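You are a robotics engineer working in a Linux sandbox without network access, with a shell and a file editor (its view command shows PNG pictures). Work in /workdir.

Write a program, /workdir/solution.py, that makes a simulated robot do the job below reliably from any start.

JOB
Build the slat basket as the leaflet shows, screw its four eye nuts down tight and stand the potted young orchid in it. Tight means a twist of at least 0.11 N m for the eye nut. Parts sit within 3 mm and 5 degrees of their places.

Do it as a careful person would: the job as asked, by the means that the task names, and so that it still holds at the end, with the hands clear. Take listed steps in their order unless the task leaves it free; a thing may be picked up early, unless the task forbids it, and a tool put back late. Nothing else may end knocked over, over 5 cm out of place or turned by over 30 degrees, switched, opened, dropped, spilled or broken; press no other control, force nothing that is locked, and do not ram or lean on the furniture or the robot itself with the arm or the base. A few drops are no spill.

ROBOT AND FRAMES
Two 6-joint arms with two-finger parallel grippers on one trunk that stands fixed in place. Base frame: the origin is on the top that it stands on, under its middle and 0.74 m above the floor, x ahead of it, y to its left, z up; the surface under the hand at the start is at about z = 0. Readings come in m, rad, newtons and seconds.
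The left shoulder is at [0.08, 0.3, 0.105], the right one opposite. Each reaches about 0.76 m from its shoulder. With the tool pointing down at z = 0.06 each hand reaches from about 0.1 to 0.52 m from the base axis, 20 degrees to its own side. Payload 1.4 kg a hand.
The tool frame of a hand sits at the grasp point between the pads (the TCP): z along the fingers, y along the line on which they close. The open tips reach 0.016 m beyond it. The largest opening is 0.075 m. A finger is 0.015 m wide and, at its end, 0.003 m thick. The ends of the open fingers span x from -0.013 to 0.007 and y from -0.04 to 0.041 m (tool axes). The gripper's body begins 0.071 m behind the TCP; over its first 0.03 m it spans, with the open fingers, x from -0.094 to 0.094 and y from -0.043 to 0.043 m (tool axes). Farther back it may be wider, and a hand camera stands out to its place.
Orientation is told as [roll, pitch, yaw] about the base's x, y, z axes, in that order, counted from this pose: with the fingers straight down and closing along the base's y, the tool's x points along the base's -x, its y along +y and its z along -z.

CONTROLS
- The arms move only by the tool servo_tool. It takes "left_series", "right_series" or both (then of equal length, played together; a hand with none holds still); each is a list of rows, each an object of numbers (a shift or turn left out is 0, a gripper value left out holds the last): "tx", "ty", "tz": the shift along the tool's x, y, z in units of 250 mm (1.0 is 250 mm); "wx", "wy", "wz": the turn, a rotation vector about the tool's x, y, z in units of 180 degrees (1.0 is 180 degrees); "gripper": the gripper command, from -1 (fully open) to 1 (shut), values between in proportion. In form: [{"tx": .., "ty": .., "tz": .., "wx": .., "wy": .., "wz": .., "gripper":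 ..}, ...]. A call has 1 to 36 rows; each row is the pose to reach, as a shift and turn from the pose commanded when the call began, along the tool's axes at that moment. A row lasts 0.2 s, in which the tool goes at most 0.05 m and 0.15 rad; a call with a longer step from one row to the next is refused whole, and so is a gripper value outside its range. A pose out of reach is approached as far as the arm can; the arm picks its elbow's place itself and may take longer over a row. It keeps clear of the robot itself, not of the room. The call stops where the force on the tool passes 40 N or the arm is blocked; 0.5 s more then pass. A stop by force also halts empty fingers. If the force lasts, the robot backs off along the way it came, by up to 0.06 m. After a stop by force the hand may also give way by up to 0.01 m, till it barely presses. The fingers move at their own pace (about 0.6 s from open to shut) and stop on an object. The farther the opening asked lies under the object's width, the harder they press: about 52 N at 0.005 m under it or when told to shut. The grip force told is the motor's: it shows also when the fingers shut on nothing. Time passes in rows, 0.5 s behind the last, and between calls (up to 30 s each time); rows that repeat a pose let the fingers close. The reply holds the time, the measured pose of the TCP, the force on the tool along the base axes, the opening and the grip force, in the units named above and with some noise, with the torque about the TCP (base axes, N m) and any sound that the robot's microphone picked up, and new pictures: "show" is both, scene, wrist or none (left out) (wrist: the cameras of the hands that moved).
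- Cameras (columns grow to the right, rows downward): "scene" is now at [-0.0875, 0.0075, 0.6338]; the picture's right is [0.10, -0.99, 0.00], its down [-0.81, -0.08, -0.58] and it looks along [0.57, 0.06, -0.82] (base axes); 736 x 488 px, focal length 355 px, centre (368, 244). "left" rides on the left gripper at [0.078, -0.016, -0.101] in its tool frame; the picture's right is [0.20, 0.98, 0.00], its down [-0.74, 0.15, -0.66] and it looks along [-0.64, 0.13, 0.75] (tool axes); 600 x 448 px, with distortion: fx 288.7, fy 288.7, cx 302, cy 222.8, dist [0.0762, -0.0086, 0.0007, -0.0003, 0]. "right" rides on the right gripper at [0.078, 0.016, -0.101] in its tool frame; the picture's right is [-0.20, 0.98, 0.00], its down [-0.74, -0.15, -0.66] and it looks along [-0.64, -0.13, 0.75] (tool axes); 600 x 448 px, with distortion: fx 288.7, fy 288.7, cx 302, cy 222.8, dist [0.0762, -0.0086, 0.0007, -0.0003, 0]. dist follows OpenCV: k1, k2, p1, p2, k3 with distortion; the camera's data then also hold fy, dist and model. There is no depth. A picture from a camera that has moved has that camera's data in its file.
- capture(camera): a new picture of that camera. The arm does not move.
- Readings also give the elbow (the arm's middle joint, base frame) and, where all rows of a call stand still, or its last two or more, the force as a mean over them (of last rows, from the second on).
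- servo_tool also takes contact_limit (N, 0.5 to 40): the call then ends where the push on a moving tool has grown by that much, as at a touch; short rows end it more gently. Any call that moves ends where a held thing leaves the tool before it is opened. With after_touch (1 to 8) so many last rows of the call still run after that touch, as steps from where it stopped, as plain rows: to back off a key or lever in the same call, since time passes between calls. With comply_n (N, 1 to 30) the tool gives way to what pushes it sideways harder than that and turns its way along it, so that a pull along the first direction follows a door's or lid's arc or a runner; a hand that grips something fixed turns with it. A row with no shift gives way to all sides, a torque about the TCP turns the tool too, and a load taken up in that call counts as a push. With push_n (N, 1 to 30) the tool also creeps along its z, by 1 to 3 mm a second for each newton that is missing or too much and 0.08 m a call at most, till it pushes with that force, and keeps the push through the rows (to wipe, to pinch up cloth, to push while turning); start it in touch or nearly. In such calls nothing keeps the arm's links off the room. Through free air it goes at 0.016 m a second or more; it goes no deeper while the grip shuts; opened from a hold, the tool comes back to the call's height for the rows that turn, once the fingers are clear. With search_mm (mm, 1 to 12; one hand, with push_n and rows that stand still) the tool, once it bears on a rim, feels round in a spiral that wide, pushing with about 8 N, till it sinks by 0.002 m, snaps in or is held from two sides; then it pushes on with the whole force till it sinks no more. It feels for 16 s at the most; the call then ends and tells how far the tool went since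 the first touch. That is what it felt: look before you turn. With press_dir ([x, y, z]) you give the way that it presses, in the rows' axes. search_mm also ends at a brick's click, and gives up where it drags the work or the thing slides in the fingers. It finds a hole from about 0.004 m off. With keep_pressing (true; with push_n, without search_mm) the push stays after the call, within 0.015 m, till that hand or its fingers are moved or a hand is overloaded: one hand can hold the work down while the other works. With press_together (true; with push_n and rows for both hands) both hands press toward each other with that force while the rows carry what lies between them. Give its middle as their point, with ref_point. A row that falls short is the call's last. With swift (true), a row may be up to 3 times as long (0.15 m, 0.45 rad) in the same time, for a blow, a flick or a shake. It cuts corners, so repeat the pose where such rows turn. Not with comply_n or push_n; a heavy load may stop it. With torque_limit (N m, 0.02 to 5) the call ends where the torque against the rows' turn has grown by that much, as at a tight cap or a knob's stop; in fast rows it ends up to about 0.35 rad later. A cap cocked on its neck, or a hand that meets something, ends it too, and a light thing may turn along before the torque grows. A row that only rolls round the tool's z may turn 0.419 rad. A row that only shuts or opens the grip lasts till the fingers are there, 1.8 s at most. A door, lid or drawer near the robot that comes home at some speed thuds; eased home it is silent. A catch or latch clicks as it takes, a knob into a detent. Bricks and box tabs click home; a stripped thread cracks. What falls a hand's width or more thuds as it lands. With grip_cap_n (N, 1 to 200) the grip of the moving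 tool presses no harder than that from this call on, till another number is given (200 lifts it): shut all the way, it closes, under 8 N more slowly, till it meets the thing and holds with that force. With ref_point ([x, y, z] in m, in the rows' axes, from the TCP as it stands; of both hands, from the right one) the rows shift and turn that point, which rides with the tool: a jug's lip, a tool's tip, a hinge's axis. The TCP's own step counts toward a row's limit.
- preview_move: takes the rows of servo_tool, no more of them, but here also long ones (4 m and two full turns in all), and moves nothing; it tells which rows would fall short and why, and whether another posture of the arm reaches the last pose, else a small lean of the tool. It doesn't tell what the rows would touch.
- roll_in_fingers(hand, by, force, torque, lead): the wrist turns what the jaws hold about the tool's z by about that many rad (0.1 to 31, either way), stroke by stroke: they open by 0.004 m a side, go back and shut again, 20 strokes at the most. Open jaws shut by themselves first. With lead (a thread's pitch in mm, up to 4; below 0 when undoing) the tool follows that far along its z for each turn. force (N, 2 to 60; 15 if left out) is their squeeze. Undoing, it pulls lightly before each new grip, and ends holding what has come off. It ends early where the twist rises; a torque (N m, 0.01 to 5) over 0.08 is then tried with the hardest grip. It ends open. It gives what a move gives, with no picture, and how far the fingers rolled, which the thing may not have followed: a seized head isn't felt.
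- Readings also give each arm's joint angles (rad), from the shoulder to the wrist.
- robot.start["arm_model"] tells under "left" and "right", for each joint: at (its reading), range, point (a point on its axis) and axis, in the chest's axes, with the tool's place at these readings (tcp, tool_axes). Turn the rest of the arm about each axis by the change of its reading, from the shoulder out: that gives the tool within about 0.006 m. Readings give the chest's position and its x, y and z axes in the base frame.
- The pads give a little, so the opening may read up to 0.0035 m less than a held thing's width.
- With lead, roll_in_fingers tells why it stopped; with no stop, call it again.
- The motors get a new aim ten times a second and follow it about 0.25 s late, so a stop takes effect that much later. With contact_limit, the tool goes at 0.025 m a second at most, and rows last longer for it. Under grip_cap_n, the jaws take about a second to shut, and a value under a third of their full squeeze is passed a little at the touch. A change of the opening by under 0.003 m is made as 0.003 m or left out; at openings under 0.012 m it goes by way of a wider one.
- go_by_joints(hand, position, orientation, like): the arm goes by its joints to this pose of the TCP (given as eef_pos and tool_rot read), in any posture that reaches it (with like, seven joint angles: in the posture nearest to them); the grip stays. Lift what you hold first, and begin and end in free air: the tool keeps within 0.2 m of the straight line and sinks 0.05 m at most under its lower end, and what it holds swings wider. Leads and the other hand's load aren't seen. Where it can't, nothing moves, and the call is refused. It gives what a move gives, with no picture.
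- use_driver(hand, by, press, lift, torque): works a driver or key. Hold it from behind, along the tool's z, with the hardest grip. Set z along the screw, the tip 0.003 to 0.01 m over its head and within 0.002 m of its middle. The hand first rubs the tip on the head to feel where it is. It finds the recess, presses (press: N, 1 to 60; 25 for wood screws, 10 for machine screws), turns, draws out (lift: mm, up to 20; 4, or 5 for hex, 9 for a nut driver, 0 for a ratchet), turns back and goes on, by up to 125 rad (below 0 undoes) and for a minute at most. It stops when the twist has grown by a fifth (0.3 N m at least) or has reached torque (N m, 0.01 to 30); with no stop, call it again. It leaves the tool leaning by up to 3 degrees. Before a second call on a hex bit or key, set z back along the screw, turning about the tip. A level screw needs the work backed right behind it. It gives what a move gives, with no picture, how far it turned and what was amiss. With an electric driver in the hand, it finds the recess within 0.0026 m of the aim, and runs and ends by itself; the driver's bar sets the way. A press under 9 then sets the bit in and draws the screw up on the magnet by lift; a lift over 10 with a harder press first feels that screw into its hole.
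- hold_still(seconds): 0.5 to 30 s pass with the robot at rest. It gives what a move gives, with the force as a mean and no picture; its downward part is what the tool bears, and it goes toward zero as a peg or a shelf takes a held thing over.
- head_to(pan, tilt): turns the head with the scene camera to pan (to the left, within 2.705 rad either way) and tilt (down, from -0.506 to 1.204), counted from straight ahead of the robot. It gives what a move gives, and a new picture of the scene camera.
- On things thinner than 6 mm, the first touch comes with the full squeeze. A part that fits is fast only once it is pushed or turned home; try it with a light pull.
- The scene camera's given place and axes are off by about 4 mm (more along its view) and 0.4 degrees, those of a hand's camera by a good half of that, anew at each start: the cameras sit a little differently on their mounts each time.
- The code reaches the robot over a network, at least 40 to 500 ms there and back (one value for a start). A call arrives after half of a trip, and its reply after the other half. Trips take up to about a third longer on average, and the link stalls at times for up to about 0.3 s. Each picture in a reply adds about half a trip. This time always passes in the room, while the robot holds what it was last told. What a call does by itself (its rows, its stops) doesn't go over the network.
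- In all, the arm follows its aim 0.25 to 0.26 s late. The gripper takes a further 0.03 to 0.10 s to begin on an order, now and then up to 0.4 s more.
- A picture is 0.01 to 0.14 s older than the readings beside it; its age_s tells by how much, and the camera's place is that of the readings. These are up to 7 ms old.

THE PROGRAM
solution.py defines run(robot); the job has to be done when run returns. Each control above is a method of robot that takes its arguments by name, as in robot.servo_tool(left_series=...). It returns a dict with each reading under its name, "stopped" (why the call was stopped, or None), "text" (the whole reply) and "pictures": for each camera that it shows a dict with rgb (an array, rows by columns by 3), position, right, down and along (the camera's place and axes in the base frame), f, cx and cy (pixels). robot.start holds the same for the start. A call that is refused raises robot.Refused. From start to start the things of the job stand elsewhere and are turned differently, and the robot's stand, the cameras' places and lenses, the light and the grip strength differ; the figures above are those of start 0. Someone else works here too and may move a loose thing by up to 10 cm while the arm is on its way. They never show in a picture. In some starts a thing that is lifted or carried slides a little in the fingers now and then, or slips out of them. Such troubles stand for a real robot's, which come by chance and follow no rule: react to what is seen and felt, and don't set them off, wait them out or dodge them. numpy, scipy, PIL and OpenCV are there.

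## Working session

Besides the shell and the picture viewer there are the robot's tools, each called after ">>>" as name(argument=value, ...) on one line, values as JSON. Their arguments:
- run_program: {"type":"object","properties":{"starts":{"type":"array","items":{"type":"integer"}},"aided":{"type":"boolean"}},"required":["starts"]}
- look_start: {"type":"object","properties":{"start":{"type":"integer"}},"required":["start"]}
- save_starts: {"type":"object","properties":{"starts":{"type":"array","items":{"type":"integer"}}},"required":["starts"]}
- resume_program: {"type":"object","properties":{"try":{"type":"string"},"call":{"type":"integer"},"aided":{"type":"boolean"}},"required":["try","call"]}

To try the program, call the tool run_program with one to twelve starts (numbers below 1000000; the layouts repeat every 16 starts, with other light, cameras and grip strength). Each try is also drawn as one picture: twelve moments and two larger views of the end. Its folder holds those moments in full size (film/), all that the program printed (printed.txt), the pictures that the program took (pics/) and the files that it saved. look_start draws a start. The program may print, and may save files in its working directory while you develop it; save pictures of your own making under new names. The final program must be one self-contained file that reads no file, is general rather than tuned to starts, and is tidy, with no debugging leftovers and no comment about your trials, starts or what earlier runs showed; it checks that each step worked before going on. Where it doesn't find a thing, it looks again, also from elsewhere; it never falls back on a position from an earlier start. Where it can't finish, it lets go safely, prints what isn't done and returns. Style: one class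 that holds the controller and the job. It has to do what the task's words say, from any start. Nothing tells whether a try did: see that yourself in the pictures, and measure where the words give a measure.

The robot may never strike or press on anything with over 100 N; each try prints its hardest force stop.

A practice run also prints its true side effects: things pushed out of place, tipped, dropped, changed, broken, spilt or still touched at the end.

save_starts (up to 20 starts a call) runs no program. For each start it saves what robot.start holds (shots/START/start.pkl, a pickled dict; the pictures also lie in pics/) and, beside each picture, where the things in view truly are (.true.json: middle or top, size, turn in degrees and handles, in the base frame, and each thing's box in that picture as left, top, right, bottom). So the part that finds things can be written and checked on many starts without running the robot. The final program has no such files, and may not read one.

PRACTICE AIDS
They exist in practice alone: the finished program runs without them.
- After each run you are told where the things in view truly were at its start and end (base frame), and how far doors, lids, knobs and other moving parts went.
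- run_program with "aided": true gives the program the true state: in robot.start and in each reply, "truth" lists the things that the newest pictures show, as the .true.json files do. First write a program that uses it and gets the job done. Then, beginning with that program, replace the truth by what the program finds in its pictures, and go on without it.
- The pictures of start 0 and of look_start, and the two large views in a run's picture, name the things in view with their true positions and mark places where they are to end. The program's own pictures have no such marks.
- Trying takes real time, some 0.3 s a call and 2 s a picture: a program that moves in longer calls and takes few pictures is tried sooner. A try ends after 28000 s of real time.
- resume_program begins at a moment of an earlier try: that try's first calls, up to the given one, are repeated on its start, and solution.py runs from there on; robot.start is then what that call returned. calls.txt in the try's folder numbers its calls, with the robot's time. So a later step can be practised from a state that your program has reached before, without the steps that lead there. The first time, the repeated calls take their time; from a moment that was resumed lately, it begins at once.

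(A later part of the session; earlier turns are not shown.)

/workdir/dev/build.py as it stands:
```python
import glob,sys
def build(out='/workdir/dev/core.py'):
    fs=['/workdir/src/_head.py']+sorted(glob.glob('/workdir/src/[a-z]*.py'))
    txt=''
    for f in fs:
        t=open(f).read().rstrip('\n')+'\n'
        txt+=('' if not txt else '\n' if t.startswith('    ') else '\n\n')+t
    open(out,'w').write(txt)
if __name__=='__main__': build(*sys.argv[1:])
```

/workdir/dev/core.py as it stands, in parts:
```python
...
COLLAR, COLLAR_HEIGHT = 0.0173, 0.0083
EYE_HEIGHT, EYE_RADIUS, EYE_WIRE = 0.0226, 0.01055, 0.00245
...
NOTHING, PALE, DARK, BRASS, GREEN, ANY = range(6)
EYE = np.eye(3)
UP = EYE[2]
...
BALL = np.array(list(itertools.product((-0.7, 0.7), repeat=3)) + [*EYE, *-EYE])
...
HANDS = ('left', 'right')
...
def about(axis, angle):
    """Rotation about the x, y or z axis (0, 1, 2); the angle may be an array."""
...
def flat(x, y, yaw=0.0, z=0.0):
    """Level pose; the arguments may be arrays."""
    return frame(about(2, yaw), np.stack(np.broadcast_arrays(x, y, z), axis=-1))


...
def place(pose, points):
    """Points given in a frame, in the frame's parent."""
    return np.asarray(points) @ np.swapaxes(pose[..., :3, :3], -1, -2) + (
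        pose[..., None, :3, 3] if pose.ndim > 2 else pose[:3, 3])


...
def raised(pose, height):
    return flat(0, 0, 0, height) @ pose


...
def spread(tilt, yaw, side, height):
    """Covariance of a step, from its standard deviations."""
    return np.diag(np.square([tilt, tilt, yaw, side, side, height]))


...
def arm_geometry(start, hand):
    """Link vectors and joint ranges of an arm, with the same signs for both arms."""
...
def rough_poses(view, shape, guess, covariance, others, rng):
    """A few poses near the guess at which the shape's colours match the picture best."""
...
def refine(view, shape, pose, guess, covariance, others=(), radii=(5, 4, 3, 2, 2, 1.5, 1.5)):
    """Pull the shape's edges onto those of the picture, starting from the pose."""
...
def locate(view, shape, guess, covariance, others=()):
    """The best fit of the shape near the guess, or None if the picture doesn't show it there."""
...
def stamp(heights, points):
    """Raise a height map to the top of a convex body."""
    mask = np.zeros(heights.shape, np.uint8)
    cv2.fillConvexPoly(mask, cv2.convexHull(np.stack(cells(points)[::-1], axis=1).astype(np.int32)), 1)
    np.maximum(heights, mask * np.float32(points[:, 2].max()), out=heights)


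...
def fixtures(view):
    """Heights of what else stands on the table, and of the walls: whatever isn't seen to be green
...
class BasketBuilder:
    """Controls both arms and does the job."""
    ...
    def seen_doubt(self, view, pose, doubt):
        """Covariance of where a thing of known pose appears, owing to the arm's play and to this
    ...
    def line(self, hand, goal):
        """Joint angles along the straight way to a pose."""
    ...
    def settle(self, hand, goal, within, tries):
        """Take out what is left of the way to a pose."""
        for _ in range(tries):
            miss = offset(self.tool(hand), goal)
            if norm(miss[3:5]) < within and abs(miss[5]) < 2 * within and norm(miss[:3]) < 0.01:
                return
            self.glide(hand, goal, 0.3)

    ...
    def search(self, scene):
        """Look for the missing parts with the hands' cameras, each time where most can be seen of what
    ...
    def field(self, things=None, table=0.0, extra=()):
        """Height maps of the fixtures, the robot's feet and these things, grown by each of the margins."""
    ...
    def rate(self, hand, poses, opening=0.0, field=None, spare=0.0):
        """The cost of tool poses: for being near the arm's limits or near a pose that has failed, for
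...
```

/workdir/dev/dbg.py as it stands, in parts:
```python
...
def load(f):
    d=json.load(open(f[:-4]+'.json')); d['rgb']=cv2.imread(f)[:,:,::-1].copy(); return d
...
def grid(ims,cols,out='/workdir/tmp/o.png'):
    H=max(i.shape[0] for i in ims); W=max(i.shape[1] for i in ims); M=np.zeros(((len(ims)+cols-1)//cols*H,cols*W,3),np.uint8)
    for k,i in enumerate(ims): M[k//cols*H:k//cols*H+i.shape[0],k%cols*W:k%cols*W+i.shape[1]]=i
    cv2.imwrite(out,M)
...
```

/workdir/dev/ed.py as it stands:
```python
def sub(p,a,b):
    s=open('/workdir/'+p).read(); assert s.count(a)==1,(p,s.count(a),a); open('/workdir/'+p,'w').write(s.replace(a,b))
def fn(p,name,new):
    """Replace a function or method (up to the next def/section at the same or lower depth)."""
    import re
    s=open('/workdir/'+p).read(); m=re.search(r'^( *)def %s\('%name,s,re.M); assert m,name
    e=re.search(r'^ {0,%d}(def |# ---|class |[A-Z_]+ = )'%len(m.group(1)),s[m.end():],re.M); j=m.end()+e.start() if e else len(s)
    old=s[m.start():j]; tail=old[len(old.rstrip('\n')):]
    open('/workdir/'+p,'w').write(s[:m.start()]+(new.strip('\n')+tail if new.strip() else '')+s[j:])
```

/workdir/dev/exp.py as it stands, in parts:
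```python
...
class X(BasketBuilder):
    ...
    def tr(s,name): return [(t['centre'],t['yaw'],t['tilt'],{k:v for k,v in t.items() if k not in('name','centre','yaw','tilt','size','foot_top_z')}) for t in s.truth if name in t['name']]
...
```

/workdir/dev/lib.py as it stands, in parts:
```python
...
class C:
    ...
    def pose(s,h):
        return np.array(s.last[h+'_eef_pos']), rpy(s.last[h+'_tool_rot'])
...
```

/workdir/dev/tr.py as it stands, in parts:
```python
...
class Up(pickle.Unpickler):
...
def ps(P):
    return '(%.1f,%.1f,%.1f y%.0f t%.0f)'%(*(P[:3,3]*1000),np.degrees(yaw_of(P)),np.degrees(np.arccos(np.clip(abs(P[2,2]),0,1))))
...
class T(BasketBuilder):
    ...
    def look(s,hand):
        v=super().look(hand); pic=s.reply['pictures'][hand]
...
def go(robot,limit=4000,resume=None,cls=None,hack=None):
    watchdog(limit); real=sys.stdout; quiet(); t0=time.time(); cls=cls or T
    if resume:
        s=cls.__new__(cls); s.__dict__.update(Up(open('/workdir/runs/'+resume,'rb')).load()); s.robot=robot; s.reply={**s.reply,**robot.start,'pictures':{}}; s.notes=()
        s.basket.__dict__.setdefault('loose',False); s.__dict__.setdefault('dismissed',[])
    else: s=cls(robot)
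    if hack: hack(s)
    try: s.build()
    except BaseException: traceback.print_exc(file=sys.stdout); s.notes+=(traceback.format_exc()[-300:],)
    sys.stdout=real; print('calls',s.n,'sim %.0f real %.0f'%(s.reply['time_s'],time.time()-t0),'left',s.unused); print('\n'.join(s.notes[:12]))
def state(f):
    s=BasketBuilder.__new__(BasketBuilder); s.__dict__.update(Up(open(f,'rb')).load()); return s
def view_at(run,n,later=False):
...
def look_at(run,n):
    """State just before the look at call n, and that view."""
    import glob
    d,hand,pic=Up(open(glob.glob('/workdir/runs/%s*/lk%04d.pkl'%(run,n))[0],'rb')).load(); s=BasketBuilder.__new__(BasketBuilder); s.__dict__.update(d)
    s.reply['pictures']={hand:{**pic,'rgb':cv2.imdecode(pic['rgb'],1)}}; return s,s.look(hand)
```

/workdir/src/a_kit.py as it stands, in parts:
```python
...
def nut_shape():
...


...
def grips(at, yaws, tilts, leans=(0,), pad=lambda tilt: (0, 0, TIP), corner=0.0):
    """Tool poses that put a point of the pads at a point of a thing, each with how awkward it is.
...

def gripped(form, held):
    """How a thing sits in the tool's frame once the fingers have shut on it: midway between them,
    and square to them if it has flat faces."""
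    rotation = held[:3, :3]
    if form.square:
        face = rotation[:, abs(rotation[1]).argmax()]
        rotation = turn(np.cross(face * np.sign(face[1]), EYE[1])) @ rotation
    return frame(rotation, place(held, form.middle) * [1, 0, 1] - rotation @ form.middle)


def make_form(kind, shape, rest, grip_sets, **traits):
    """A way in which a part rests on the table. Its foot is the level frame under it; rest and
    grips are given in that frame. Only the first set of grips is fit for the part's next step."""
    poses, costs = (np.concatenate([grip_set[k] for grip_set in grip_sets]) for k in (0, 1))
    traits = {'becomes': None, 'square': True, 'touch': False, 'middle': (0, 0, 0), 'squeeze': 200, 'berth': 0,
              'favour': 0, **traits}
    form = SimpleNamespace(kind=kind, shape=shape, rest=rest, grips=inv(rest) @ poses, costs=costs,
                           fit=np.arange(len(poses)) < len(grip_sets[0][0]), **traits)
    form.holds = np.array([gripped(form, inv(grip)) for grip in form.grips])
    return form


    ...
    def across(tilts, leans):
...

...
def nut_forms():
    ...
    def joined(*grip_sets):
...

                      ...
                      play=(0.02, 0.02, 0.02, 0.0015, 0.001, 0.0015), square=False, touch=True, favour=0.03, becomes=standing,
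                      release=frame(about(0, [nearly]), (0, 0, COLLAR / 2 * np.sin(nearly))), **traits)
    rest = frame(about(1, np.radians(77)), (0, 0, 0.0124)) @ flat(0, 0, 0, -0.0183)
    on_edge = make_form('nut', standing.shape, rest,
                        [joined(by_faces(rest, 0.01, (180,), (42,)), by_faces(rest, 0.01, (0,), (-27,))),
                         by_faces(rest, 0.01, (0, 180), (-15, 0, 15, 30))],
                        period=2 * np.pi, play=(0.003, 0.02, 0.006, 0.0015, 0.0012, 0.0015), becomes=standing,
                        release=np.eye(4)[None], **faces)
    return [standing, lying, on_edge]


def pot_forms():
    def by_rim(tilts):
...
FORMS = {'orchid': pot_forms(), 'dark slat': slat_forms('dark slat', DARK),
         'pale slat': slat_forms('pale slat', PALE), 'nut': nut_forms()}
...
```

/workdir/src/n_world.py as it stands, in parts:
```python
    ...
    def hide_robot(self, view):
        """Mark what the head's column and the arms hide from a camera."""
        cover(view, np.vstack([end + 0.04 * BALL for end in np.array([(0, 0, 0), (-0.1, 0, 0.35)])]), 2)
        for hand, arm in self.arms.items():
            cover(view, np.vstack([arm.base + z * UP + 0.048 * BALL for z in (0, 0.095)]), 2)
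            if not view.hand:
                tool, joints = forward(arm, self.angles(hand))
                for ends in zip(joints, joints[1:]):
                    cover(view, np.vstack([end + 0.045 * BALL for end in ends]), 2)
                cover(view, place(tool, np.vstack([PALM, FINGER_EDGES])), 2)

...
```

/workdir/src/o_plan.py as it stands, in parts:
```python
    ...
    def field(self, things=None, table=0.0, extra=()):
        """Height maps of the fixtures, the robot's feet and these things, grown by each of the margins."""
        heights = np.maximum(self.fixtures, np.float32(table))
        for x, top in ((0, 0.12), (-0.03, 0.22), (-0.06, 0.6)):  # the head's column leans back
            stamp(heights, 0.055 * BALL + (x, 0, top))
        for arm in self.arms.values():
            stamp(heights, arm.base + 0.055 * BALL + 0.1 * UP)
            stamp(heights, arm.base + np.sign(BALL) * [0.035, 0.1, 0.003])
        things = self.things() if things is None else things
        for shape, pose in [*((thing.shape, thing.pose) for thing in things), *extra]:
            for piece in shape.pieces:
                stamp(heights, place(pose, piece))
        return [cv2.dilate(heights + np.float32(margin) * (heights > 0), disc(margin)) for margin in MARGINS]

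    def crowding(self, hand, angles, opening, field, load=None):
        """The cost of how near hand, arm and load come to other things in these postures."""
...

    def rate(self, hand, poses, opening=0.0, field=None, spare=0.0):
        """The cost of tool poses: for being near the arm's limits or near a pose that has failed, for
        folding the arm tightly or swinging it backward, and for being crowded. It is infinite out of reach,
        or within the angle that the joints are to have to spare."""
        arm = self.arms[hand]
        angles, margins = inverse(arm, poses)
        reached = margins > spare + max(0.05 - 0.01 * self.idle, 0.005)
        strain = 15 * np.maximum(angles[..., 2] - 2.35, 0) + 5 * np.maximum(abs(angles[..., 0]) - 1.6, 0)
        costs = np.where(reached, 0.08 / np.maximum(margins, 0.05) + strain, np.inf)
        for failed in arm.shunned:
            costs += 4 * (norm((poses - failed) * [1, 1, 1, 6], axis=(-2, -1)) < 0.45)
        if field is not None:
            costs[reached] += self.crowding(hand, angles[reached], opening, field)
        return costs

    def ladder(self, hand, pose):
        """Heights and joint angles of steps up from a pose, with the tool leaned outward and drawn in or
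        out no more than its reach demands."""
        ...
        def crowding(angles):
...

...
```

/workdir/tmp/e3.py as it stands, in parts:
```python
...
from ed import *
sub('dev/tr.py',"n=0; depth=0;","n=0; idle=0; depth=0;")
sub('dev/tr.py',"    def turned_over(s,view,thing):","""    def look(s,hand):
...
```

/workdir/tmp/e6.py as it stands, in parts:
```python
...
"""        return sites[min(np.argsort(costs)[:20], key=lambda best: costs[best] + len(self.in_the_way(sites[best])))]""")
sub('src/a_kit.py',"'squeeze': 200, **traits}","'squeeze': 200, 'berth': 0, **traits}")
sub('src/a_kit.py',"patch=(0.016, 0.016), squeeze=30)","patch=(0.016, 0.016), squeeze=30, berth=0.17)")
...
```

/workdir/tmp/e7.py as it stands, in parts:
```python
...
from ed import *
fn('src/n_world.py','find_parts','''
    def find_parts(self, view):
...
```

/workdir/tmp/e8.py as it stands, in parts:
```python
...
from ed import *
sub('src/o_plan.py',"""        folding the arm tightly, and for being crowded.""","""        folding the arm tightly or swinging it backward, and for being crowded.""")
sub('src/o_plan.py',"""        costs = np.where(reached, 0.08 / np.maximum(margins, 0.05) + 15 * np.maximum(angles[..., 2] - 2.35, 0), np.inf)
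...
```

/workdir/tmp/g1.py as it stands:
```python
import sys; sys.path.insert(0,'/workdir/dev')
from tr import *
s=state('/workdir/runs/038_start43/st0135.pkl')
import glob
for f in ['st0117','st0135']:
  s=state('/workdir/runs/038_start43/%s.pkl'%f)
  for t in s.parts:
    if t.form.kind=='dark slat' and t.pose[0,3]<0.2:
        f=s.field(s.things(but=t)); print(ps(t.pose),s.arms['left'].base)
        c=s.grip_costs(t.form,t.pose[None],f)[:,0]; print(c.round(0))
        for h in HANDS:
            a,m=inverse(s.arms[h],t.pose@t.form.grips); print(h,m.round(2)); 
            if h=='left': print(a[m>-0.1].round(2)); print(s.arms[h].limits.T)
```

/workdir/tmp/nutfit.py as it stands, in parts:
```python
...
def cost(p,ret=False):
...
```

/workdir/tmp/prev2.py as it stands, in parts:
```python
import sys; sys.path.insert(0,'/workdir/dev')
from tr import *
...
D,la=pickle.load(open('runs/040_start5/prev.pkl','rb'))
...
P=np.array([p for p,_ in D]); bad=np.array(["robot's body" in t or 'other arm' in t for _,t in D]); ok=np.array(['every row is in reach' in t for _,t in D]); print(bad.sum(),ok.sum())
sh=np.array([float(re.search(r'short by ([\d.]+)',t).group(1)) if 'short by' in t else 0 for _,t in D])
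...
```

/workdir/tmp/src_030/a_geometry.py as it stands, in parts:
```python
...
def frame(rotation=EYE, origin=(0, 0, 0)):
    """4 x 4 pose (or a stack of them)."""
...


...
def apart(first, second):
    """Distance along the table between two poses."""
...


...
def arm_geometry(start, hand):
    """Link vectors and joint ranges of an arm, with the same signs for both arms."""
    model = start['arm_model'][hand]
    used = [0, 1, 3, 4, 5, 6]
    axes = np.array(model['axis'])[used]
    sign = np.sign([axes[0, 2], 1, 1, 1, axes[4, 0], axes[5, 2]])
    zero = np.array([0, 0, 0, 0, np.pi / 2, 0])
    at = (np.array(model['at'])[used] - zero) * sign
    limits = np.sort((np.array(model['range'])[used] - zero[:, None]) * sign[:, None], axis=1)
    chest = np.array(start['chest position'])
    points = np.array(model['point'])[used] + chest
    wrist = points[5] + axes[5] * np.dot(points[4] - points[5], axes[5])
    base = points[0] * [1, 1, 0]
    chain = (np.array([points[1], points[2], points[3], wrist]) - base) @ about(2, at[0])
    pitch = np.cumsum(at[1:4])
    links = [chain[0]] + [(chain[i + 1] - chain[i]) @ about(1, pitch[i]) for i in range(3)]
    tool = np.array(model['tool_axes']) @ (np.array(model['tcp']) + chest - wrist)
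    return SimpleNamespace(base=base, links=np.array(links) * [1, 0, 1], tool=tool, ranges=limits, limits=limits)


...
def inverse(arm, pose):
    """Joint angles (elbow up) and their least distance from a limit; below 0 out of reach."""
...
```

View /workdir/tmp/o.png

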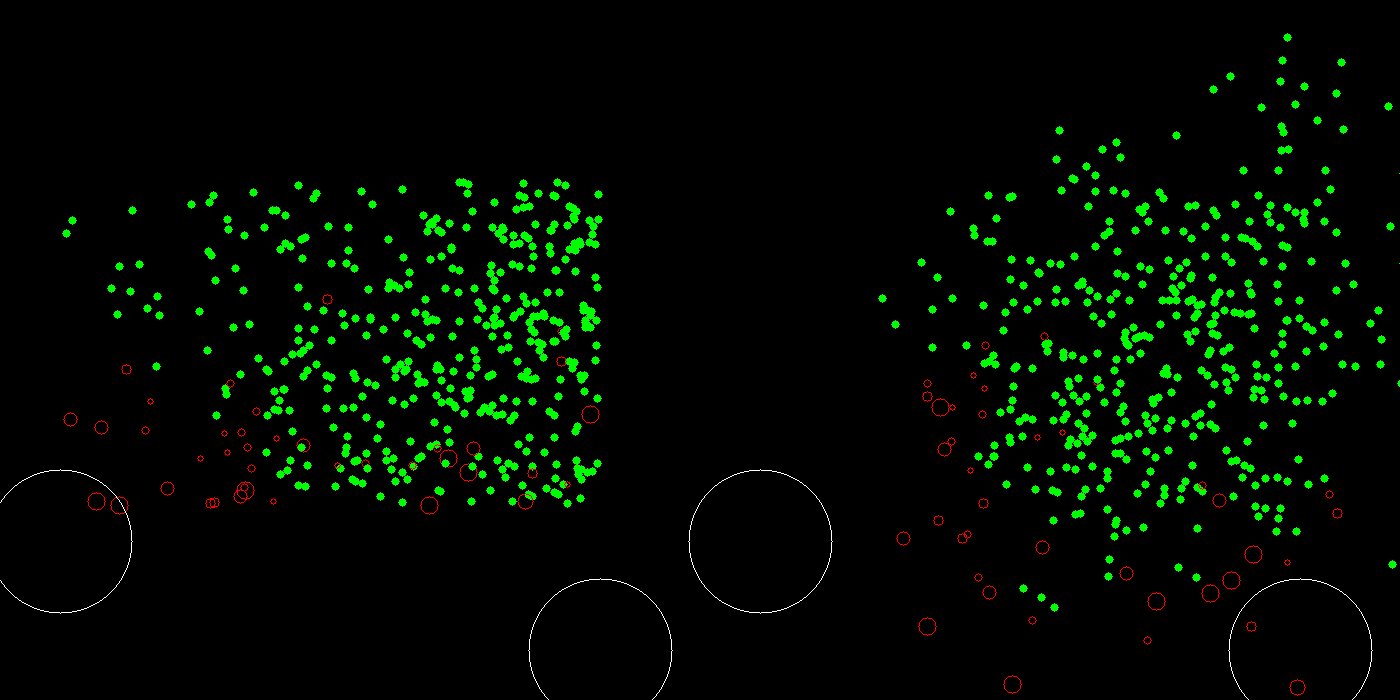

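```bash
cd /workdir; cat >> tmp/prev2.py <<'E'
s=state('/workdir/runs/038_start42/st0324.pkl'); s.fixtures[:]=0
for h in HANDS: s.arms[h]=arm_geometry(st,h); s.arms[h].shunned=[]
c=s.rate('right',P,0.045,s.field([]))
d=norm(P[:,:2,3]-L.base[:2],axis=1)
for k in np.argsort(d):
    if d[k]<0.165 or bad[k]: print('BAD' if bad[k] else '   ',ps(P[k]),'d %.3f c %.0f'%(d[k],c[k]),'sh %.3f'%sh[k] if bad[k] else '', 'arm' if 'other' in D[k][1] else '')
E
python3 tmp/prev2.py | tail -n +4
```

```text
BAD (82.4,279.5,45.7 y-57 t49) d 0.030 c 68 sh 0.091 
BAD (80.3,267.0,46.8 y-138 t46) d 0.039 c 68 sh 0.081 
BAD (89.8,240.1,67.5 y-109 t51) d 0.067 c 68 sh 0.041 
BAD (123.7,277.0,92.5 y-138 t44) d 0.068 c 68 sh 0.040 arm
BAD (128.1,294.2,76.5 y-100 t50) d 0.068 c 68 sh 0.046 arm
BAD (121.8,252.2,74.6 y-83 t41) d 0.078 c 68 sh 0.017 arm
BAD (81.1,216.3,74.1 y-124 t26) d 0.086 c 68 sh 0.023 
BAD (82.2,213.9,77.3 y-127 t20) d 0.089 c 68 sh 0.021 arm
BAD (106.2,222.0,75.6 y-81 t41) d 0.090 c 68 sh 0.007 
BAD (138.2,249.9,91.1 y-94 t34) d 0.093 c 68 sh 0.006 arm
BAD (156.1,263.3,26.9 y-105 t35) d 0.103 c 68 sh 0.021 arm
BAD (85.0,199.8,37.6 y-152 t35) d 0.103 c 68 sh 0.040 
BAD (109.5,206.8,48.5 y-31 t32) d 0.105 c 68 sh 0.007 
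BAD (90.4,197.6,37.6 y-34 t51) d 0.107 c 1 sh 0.017 
BAD (88.6,196.9,21.0 y19 t27) d 0.107 c 15 sh 0.063 
BAD (120.1,208.6,57.7 y-53 t29) d 0.109 c 68 sh 0.005 
    (157.5,246.2,48.5 y-127 t44) d 0.111 c 8  
    (130.4,212.9,61.3 y-124 t31) d 0.112 c 1  
BAD (100.9,193.7,27.7 y-16 t39) d 0.114 c 68 sh 0.014 
BAD (112.7,195.6,50.6 y-167 t32) d 0.117 c 8 sh 0.011 arm
BAD (121.0,198.9,28.4 y-134 t17) d 0.118 c 8 sh 0.017 
BAD (82.4,181.1,27.8 y-46 t48) d 0.121 c 1 sh 0.008 
    (142.2,207.5,99.1 y-107 t44) d 0.124 c 0  
    (109.5,185.5,79.6 y-78 t38) d 0.125 c 0  
    (145.2,207.9,85.8 y-77 t32) d 0.125 c 1  
    (97.3,177.6,88.5 y-111 t35) d 0.128 c 68  
BAD (147.9,205.1,22.3 y-104 t14) d 0.129 c 68 sh 0.011 arm
    (186.5,268.0,21.8 y-64 t37) d 0.130 c 1  
BAD (132.6,190.7,37.9 y-173 t48) d 0.131 c 1 sh 0.011 arm
    (99.8,173.8,91.5 y-126 t19) d 0.132 c 3  
BAD (117.4,179.6,27.0 y-86 t31) d 0.133 c 1 sh 0.005 
    (166.2,217.8,51.7 y-38 t41) d 0.134 c 0  
    (130.2,184.7,77.7 y-119 t44) d 0.135 c 68  
    (105.5,171.9,81.9 y-53 t40) d 0.136 c 0  
    (91.2,167.6,21.5 y154 t5) d 0.136 c 8  
    (153.1,199.6,76.5 y-112 t38) d 0.137 c 0  
    (186.0,245.0,98.7 y-47 t50) d 0.137 c 0  
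    (189.9,251.7,26.4 y-115 t33) d 0.138 c 0  
    (133.4,181.0,37.0 y-40 t47) d 0.140 c 0  
    (91.1,163.6,37.8 y-107 t37) d 0.140 c 68  
    (133.2,178.7,48.5 y-95 t19) d 0.142 c 68  
    (121.4,170.8,89.7 y-19 t41) d 0.143 c 1  
    (200.6,271.6,31.8 y-113 t32) d 0.143 c 0  
    (112.4,166.0,45.9 y-85 t39) d 0.144 c 0  
    (102.5,162.5,36.6 y-72 t27) d 0.144 c 0  
    (199.0,260.6,28.3 y-82 t35) d 0.144 c 0  
    (138.8,178.1,36.3 y165 t9) d 0.145 c 1  
BAD (113.9,164.9,37.1 y-136 t50) d 0.145 c 68 sh 0.043 arm
    (143.7,180.7,83.5 y-25 t27) d 0.146 c 1  
    (196.1,245.9,47.8 y-57 t51) d 0.146 c 0  
    (133.3,172.3,31.4 y5 t6) d 0.147 c 0  
    (154.5,184.3,75.5 y-149 t30) d 0.149 c 0  
    (155.8,185.1,64.4 y-83 t35) d 0.149 c 0  
    (188.2,222.7,57.7 y-132 t43) d 0.150 c 0  
    (161.7,189.9,20.6 y-85 t48) d 0.150 c 0  
    (144.6,176.1,64.1 y-66 t25) d 0.150 c 0  
    (144.5,175.5,63.3 y11 t26) d 0.150 c 0  
    (179.2,203.6,59.2 y-63 t37) d 0.153 c 0  
    (90.7,146.8,35.3 y-66 t43) d 0.156 c 0  
    (213.3,267.2,35.6 y-103 t48) d 0.157 c 0  
BAD (102.7,146.0,22.9 y-85 t2) d 0.160 c 8 sh 0.008 
    (160.2,175.1,54.8 y-144 t28) d 0.160 c 0  
    (180.6,194.6,55.6 y-133 t49) d 0.160 c 0  
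    (214.0,255.6,31.1 y-107 t37) d 0.160 c 0  
    (100.6,144.2,77.5 y-26 t39) d 0.161 c 0  
    (152.0,164.5,52.3 y172 t28) d 0.164 c 1  
    (123.7,148.1,56.8 y169 t0) d 0.165 c 0  
BAD (103.6,130.0,25.2 y-12 t16) d 0.175 c 1 sh 0.015 
BAD (102.3,104.4,29.0 y11 t20) d 0.200 c 69 sh 0.011 
BAD (194.9,151.5,21.3 y-12 t28) d 0.200 c 1 sh 0.021 arm
BAD (80.3,94.5,30.6 y-165 t34) d 0.206 c 68 sh 0.101 arm
BAD (112.0,90.2,27.1 y-120 t29) d 0.216 c 68 sh 0.016 
BAD (106.5,84.3,78.5 y-155 t44) d 0.221 c 68 sh 0.064 arm
BAD (98.9,73.3,33.8 y-150 t39) d 0.230 c 68 sh 0.076 
BAD (112.2,70.3,25.7 y-139 t28) d 0.235 c 68 sh 0.047 
BAD (82.6,41.2,85.4 y21 t25) d 0.260 c 69 sh 0.054 
BAD (98.0,37.8,82.1 y7 t15) d 0.265 c 69 sh 0.029 
BAD (91.8,18.3,86.5 y15 t0) d 0.283 c 68 sh 0.004 
BAD (160.0,21.3,25.7 y-153 t48) d 0.296 c 68 sh 0.026 
BAD (177.2,21.5,47.8 y-157 t50) d 0.302 c 68 sh 0.010 
BAD (130.9,5.2,29.9 y165 t43) d 0.303 c 69 sh 0.066 
```

```bash
cd /workdir; cat > tmp/e9.py <<'E'
import sys; sys.path.insert(0,'/workdir/dev')
from ed import *
sub('src/a_geometry.py',"SimpleNamespace(base=base, links","SimpleNamespace(foot=base, base=base, links")
sub('src/o_plan.py','''            stamp(heights, arm.base + 0.055 * BALL + 0.1 * UP)
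            stamp(heights, arm.base + np.sign''','''            stamp(heights, arm.foot + 0.055 * BALL + 0.1 * UP)
            stamp(heights, arm.foot + np.sign''')
sub('src/n_world.py',"np.vstack([arm.base + z * UP","np.vstack([arm.foot + z * UP")
fn('src/o_plan.py','rate','''
    def rate(self, hand, poses, opening=0.0, field=None, spare=0.0):
        """The cost of tool poses: for being near the arm's limits, the other arm's foot or a pose that has
        failed, for folding, stretching or swinging the arm far, and for being crowded. It is infinite out
        of reach, or within the angle that the joints are to have to spare."""
        arm = self.arms[hand]
        angles, margins = inverse(arm, poses)
        reached = margins > spare + max(0.05 - 0.01 * self.idle, 0.005)
        own, other = (apart(poses, frame(EYE, arm.foot * [1, side, 1])) for side in (1, -1))
        excess = np.stack([angles[..., 2] - 2.35, abs(angles[..., 0]) - 1.6, own - 0.45, 0.17 - other], axis=-1)
        costs = np.where(reached, 0.08 / np.maximum(margins, 0.05) + np.maximum(excess, 0) @ [15, 5, 10, 250], np.inf)
        for failed in arm.shunned:
            costs += 4 * (norm((poses - failed) * [1, 1, 1, 6], axis=(-2, -1)) < 0.45)
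        if field is not None:
            costs[reached] += self.crowding(hand, angles[reached], opening, field)
        return costs
''')
sub('dev/tr.py',"s.__dict__.setdefault('dismissed',[])","s.__dict__.setdefault('dismissed',[]); feet(s)")
sub('dev/tr.py',"def state(f):\n    s=BasketBuilder.__new__(BasketBuilder); s.__dict__.update(Up(open(f,'rb')).load()); return s","def feet(s):\n    for a in s.arms.values(): a.foot=a.base-a.shift\n    return s\ndef state(f):\n    s=BasketBuilder.__new__(BasketBuilder); s.__dict__.update(Up(open(f,'rb')).load()); return feet(s)")
sub('dev/tr.py',"return s,s.look(hand)","return feet(s),s.look(hand)")
fn('src/a_kit.py','joined','')
sub('src/a_kit.py','''def gripped(form''','''def joined(*grip_sets, extra=0):
    """Sets of grips as one, at an extra cost."""
    poses, costs = map(np.concatenate, zip(*grip_sets))
    return poses, costs + extra


def gripped(form''')
sub('src/a_kit.py',"poses, costs = (np.concatenate([grip_set[k] for grip_set in grip_sets]) for k in (0, 1))","poses, costs = joined(*grip_sets)")
E
cp src/a_kit.py tmp/a_kit.bak; python3 tmp/e9.py; sed -n '/^def slat_forms/,/^def pot_forms/p' src/a_kit.py
```

```text
def slat_forms(kind, colour):
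    """A slat with its holes upright, and one on its side, which is let go tipped past its corner."""
    def across(tilts, leans):
        return grips((0, 0, 0.0025), (0, 180), tilts, leans, corner=0.008)

    traits = dict(colour=colour, opening=0.036, width=WIDTH, hovers=(0.035,), period=np.pi,
                  play=(0.002, 0.03, 0.01, 0.003, 0.001, 0.002), patch=(LENGTH / 2, WIDTH / 2), level=0.01)
    awkward = across((-25, 30, 42), (0, -8, 8, -15, 15))
    level = make_form(kind, slat_shape(colour), flat(0, 0, 0, LAYER / 2),
                      [across((0, 10, 20), (0, -8, 8, -15, 15)), awkward], **traits)
    tipped = frame(about(0, np.radians([35, 145])), (0, 0, 0.0115))
    on_side = make_form(kind, level.shape, frame(about(0, np.pi / 2), (0, 0, WIDTH / 2)),
                        [across((0, 10, 20), (0, -8, 8)), awkward], release=tipped, becomes=level, **traits)
    return [level, on_side]


def nut_forms():
    """A standing nut is gripped by the faces of its eye. One that lies, with its eye flat or on edge, is
    gripped with the hand tilted, so that it can be set down upright, or nearly so and left to settle."""
    def by_edges(yaws, tilts, leans=(0,)):
        return grips((0, -0.0042, 0.005), yaws, tilts, leans, lambda tilt: (0.005 * np.clip(tilt / 0.6, -1, 1), 0, 0.0135))

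    def by_faces(rest, depth, yaws, tilts):
        return grips(place(rest, EYE_HEIGHT * UP), yaws, tilts, pad=lambda tilt: (0, 0, depth))

def pot_forms():
```

```bash
cd /workdir; cat > tmp/e9.py <<'E'
import sys; sys.path.insert(0,'/workdir/dev')
from ed import *
fn('src/a_kit.py','nut_forms','''
def nut_forms():
    """A standing nut is gripped by the faces of its eye. One that lies, with its eye flat or on edge, is
    gripped with the hand tilted, so that it can be set down upright, or nearly so and left to settle."""
    def by_edges(yaws, tilts):
        return grips((0, -0.0042, 0.005), yaws, tilts, pad=lambda tilt: (0.005 * np.clip(tilt / 0.6, -1, 1), 0, 0.0135))

    def by_faces(rest, depth, yaws, tilts, leans=(0,)):
        return grips(place(rest, EYE_HEIGHT * UP), yaws, tilts, leans, lambda tilt: (0, 0, depth))

    traits = dict(colour=BRASS, middle=EYE_HEIGHT * UP, patch=(0.009, 0.009))
    faces = dict(opening=0.03, width=2 * EYE_WIRE, hovers=(0.035,), level=0.015, **traits)
    rest = np.eye(4)
    standing = make_form('nut', nut_shape(), rest,
                         [by_faces(rest, 0.007, (0, 180), (0,)), by_faces(rest, 0.007, (0, 180), (-20, 20, 35)),
                          joined(by_faces(rest, 0.009, (0, 180), (-20, 0, 20, 35), (-15, 15)), extra=3)],
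                         period=np.pi, play=(0.003, 0.005, 0.006, 0.0015, 0.0012, 0.0015), **faces)
    rest, nearly = frame(about(0, np.radians(103)), (0, 0, 0.006)) @ flat(0, 0, 0, -0.0183), np.radians(17)
    lying = make_form('nut', standing.shape, rest,
                      [joined(by_edges((90,), (47,)), by_edges((-90,), (-33,))), by_edges((90, -90), (-30, -15, 0, 15, 30)),
                       joined(by_edges((60, 120, -60, -120), (-30, -15, 0, 15, 30, 45)), extra=1.5)],
                      opening=0.045, width=2 * (EYE_RADIUS + EYE_WIRE), hovers=(0.03,), period=2 * np.pi, level=0.007,
                      play=(0.02, 0.02, 0.02, 0.0015, 0.001, 0.0015), square=False, touch=True, favour=0.03,
                      becomes=standing, release=frame(about(0, [nearly]), (0, 0, COLLAR / 2 * np.sin(nearly))), **traits)
    rest = frame(about(1, np.radians(77)), (0, 0, 0.0124)) @ flat(0, 0, 0, -0.0183)
    on_edge = make_form('nut', standing.shape, rest,
                        [joined(by_faces(rest, 0.01, (180,), (42,)), by_faces(rest, 0.01, (0,), (-27,))),
                         by_faces(rest, 0.01, (0, 180), (-15, 0, 15, 30)),
                         joined(by_faces(rest, 0.01, (0, 180), (-15, 0, 15, 30), (-15, 15)), extra=3)],
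                        period=2 * np.pi, play=(0.003, 0.02, 0.006, 0.0015, 0.0012, 0.0015), becomes=standing,
                        release=np.eye(4)[None], **faces)
    return [standing, lying, on_edge]


''')
s=open('/workdir/src/a_kit.py').read(); s=s.replace("[standing, lying, on_edge]\n\ndef","[standing, lying, on_edge]\n\n\ndef"); open('/workdir/src/a_kit.py','w').write(s)
sub('src/a_kit.py','''    def across(tilts, leans):
        return grips((0, 0, 0.0025), (0, 180), tilts, leans, corner=0.008)
''','''    def across(tilts, leans, along=0.0):
        return grips((along, 0, 0.0025), (0, 180), tilts, leans, corner=0.008)
''')
sub('src/a_kit.py','''    awkward = across((-25, 30, 42), (0, -8, 8, -15, 15))
''','''    by_an_end = joined(*(across((-25, 0, 20, 42), (0, -15, 15), along) for along in (-0.042, 0.042)), extra=2)
    awkward = joined(across((-25, 30, 42), (0, -8, 8, -15, 15)), by_an_end)
''')
E
python3 tmp/e9.py; python3 dev/build.py; cat > tmp/reach.py <<'E'
import sys; sys.path.insert(0,'/workdir/dev')
from tr import *
s=state('/workdir/runs/038_start42/st0324.pkl'); s.fixtures[:]=0; s.idle=0
st=pickle.load(open('shots/0/start.pkl','rb'))
for h in HANDS: m=s.arms[h].mount; s.arms[h]=arm_geometry(st,h); s.arms[h].shunned=[]; s.arms[h].mount=m
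field=s.field([]); ims=[]
xs=np.arange(0.66,0.0,-0.02); ys=np.arange(0.6,-0.61,-0.02)
for form in (FORMS['nut'][0],FORMS['nut'][1],FORMS['nut'][2],FORMS['dark slat'][0],FORMS['orchid'][0]):
    bad=np.zeros((len(xs),len(ys)))
    X,Y=np.meshgrid(xs,ys,indexing='ij'); yaws=np.arange(0,form.period or 0.1,np.pi/6)
    for yaw in yaws:
        tools=(flat(X.ravel(),Y.ravel(),yaw)@form.rest)[:,None]@form.grips
        c=np.min([(s.rate(h,tools,form.opening,field)+s.rate(h,raised(tools,form.hovers[0]))/2).min(1) for h in HANDS],0)
        bad+=(c>30).reshape(bad.shape)/len(yaws)
    im=cv2.resize((255*(1-bad)).astype(np.uint8),None,fx=10,fy=10,interpolation=0); im=np.dstack([im]*3)
    for x in (0.1,0.3,0.5,0.6): cv2.line(im,(0,int((0.66-x)*500+5)),(610,int((0.66-x)*500+5)),(0,0,255),1)
    ims.append(im)
grid(ims,3)
E
python3 tmp/reach.py; python3 tmp/g1.py | grep -A4 '^(14' | tail -5
```

```text
(148.8,295.1,7.5 y110 t0) [0.0768 0.2951 0.    ]
[[ 77.  78.  76.  79.  75.  76.  77.  76.  inf  75.  inf  inf  inf  inf  inf  76.  75.  85.  74.  86.  76.  75.  77.  75.  86.  76.  76.  77.  75.  86.  82.  84.  81.
   85.  81.  inf  inf  inf  inf  inf  inf  inf  inf  inf  inf  79.  11.  88.  11.  89.  inf  82.  inf  81.  inf  inf  inf  inf  inf  inf  86.  89.  84.  85.  inf  83.
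   inf  inf  inf  inf  inf  inf  11.  10.  20.  82.  12.  92.  84.  15.  94.  87.  85.  inf  82.  85.  13.  84.  86.  82.  84.  86.  83.  inf  inf  inf  84.  82.  94.
   84.  83.  86.  inf  83.  inf  inf  inf  inf]
```

View /workdir/tmp/o.png

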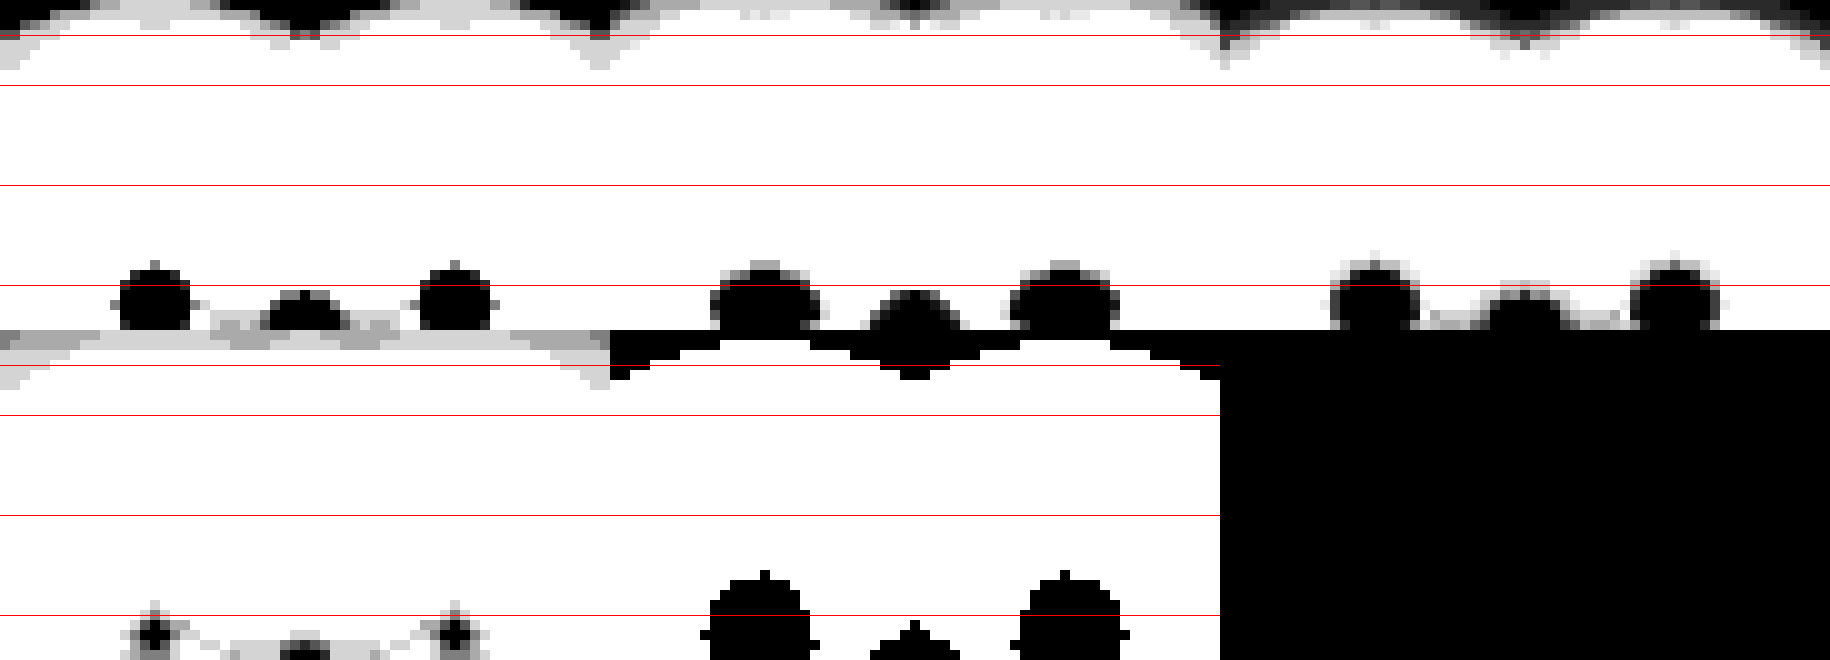

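```bash
cd /workdir; cat > tmp/g2.py <<'E'
exec(open('/workdir/tmp/reach.py').read().split('xs=')[0])
form=FORMS['orchid'][0]; h='left'
for x in (0.15,0.16,0.17):
    tools=flat(x,0.3)@form.grips; a,m=inverse(s.arms[h],tools); c=s.rate(h,tools,form.opening,field); c0=s.rate(h,tools); ch=s.rate(h,raised(tools,0.08))
    for k in np.argsort(c)[:3]: print(x,k,ps(tools[k]),c[k].round(1),c0[k].round(1),ch[k].round(1),a[k].round(2))
s,v=look_at('038_start43',96); t=[p for p in s.parts if p.form.kind=='pale slat' and abs(p.pose[0,3]-0.22)<0.01][0]
arm=s.arms['left']; doubt=s.seen_doubt(v,t.pose,arm.doubt)+spread(0.003,0.1,0.009,0.001); print(np.sqrt(np.diag(doubt)))
f=locate(v,t.shape,t.pose,doubt); print(br(f))
for st in [t.pose,*rough_poses(v,t.shape,t.pose,doubt,(),np.random.default_rng(0))]: print('start',ps(st),br(refine(v,t.shape,st,t.pose,doubt)))
for d in (-15,-12,-9,-6,-3,3,6,9,12,15): print(d,br(refine(v,t.shape,f.pose@flat(d/1000,0),t.pose,doubt)))
E
python3 tmp/g2.py
```

```text
0.15 48 (147.9,300.0,69.7 y180 t15) 0.5 0.5 inf [ 0.   -0.27  2.36  1.31  0.   -0.  ]
0.15 51 (148.0,299.5,69.7 y-165 t15) 1.5 0.5 inf [ 0.13 -0.28  2.36  1.31 -0.03  0.13]
0.15 117 (148.0,300.5,69.7 y165 t15) 1.5 0.5 inf [-0.13 -0.28  2.36  1.31  0.04 -0.13]
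0.16 51 (158.0,299.5,69.7 y-165 t15) 0.3 0.3 inf [ 0.12 -0.23  2.33  1.3  -0.04  0.14]
0.16 117 (158.0,300.5,69.7 y165 t15) 0.3 0.3 inf [-0.12 -0.23  2.33  1.3   0.04 -0.14]
0.16 48 (157.9,300.0,69.7 y180 t15) 0.3 0.3 inf [ 0.   -0.23  2.33  1.3   0.   -0.  ]
0.17 54 (168.2,298.9,69.7 y-150 t15) 0.3 0.3 inf [ 0.23 -0.22  2.32  1.29 -0.08  0.29]
0.17 114 (168.2,301.1,69.7 y150 t15) 0.3 0.3 inf [-0.22 -0.22  2.32  1.29  0.08 -0.29]
0.17 51 (168.0,299.5,69.7 y-165 t15) 0.3 0.3 inf [ 0.11 -0.19  2.3   1.29 -0.04  0.14]
[0.0053 0.004  0.1005 0.0103 0.0092 0.0018]
n81 e0.70 c0.96 s10.4(221.3,-227.8,11.9 y92 t1)
start (219.7,-210.5,7.5 y90 t0) n66 e0.36 c0.93 s0.9(221.3,-210.0,9.2 y92 t0)
start (221.8,-220.9,6.1 y91 t1) n66 e0.44 c0.93 s0.9(221.8,-217.8,8.2 y92 t0)
start (222.0,-234.9,8.6 y91 t0) n66 e0.61 c0.96 s7.8(222.2,-235.4,8.3 y92 t0)
start (221.9,-219.9,6.3 y91 t0) n67 e0.45 c0.93 s0.9(221.8,-217.7,8.3 y92 t0)
-15 n68 e0.47 c0.90 s16.8(222.1,-245.2,10.4 y92 t0)
-12 n93 e0.47 c0.91 s18.6(221.9,-241.0,11.6 y92 t1)
-9 n66 e0.61 c0.96 s7.8(222.2,-235.4,8.3 y92 t0)
-6 n66 e0.61 c0.96 s7.8(222.2,-235.4,8.3 y92 t0)
-3 n87 e0.64 c0.96 s11.3(221.4,-228.1,11.6 y92 t1)
3 n93 e0.59 c0.98 s14.8(221.3,-224.8,13.4 y91 t1)
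6 n85 e0.59 c0.98 s8.5(221.1,-221.5,12.1 y92 t1)
9 n86 e0.60 c0.98 s8.6(221.1,-221.5,12.0 y92 t1)
12 n67 e0.43 c0.93 s1.0(221.7,-217.6,8.5 y92 t0)
15 n68 e0.37 c0.92 s1.4(221.4,-214.9,9.5 y92 t0)
```

```bash
cd /workdir; cat > tmp/zerr.py <<'E'
import sys; sys.path.insert(0,'/workdir/dev')
from tr import *
import glob,re
R=[]
for d in sorted(glob.glob('/workdir/runs/038_start*')+glob.glob('/workdir/runs/037_start*')):
    run=os.path.basename(d); txt=open(d+'/out.txt').read().split('\n')
    for i,l in enumerate(txt):
        m=re.search(r' sight (dark slat|pale slat) n',l)
        if not m or '> take' not in txt[i-1]+txt[i-2]+txt[i-3]+txt[i-4]: continue
        n=int(l.split()[0])
        try: s,v=look_at(run,n)
        except Exception as e: continue
        p=min([p for p in s.parts if p.form.kind==m[1]],key=lambda p:apart(p.pose,v.tool)); arm=s.arms[v.hand]
        d0=s.seen_doubt(v,p.pose,arm.doubt)
        a=locate(v,p.shape,p.pose,d0+spread(0.003,0.1,0.009,0.001)); b=locate(v,p.shape,p.pose,d0+spread(0.02,0.1,0.009,0.006))
        if a and b: R.append((norm(p.pose[:3,3]-arm.base)-norm(s.basket.pose[:3,3]-arm.base),apart(p.pose,s.basket.pose),np.sqrt(d0[5,5])*1000,a.edges,b.edges,a.pose[2,3]*1000-7.5,b.pose[2,3]*1000-7.5,np.degrees(np.arccos(b.pose[2,2])),1000*apart(a.pose,b.pose),int(run[-2:]),n))
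R=np.array(R); np.set_printoptions(precision=2); print(len(R)); R=R[np.argsort(R[:,0])]
for part in np.array_split(R,6): print(part.mean(0)[:5],'z rms',np.sqrt((part[:,6]**2).mean()).round(1),'tilt',part[:,7].mean().round(1))
print(R[np.argsort(-R[:,8])[:10]])
E
python3 tmp/zerr.py
```

```text
155
[-0.17  0.33  0.68  0.94  0.94] z rms 1.8 tilt 0.7
[-0.07  0.3   0.59  0.92  0.92] z rms 5.0 tilt 0.7
[-0.    0.33  0.63  0.95  0.96] z rms 2.4 tilt 0.5
[0.06 0.36 0.82 0.92 0.94] z rms 2.9 tilt 3.9
[0.13 0.26 0.95 0.95 0.95] z rms 3.6 tilt 0.5
[0.21 0.28 1.26 0.92 0.94] z rms 5.2 tilt 4.2
[[ -0.04   0.21   0.51   0.95   0.58  -1.51  22.51   0.7   20.74  37.    62.  ]
 [  0.19   0.23   1.37   0.53   1.     8.53  11.03   1.68  17.36  40.   147.  ]
 [  0.05   0.28   1.     1.     0.84   1.52   1.82  89.66  16.82  36.   171.  ]
 [  0.07   0.24   1.09   0.62   0.6   -2.94  -3.39   0.64  10.47  36.    84.  ]
 [  0.22   0.24   1.55   0.7    0.9    4.44   7.26   4.14   7.09  43.    96.  ]
 [  0.13   0.39   1.13   1.     0.78  -2.53 -10.15   0.12   6.93  44.    72.  ]
 [  0.15   0.27   0.76   0.7    0.97  -2.64  -6.16   0.88   4.69  33.   110.  ]
 [  0.09   0.5    0.72   0.84   1.    -1.53  -3.55   0.69   3.45  45.   184.  ]
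 [  0.12   0.31   1.2    0.78   0.73  -3.18  -4.34   0.18   3.41  35.   159.  ]
 [  0.18   0.22   1.32   0.91   0.96  -0.44   7.47  88.27   3.3   40.   161.  ]]
```

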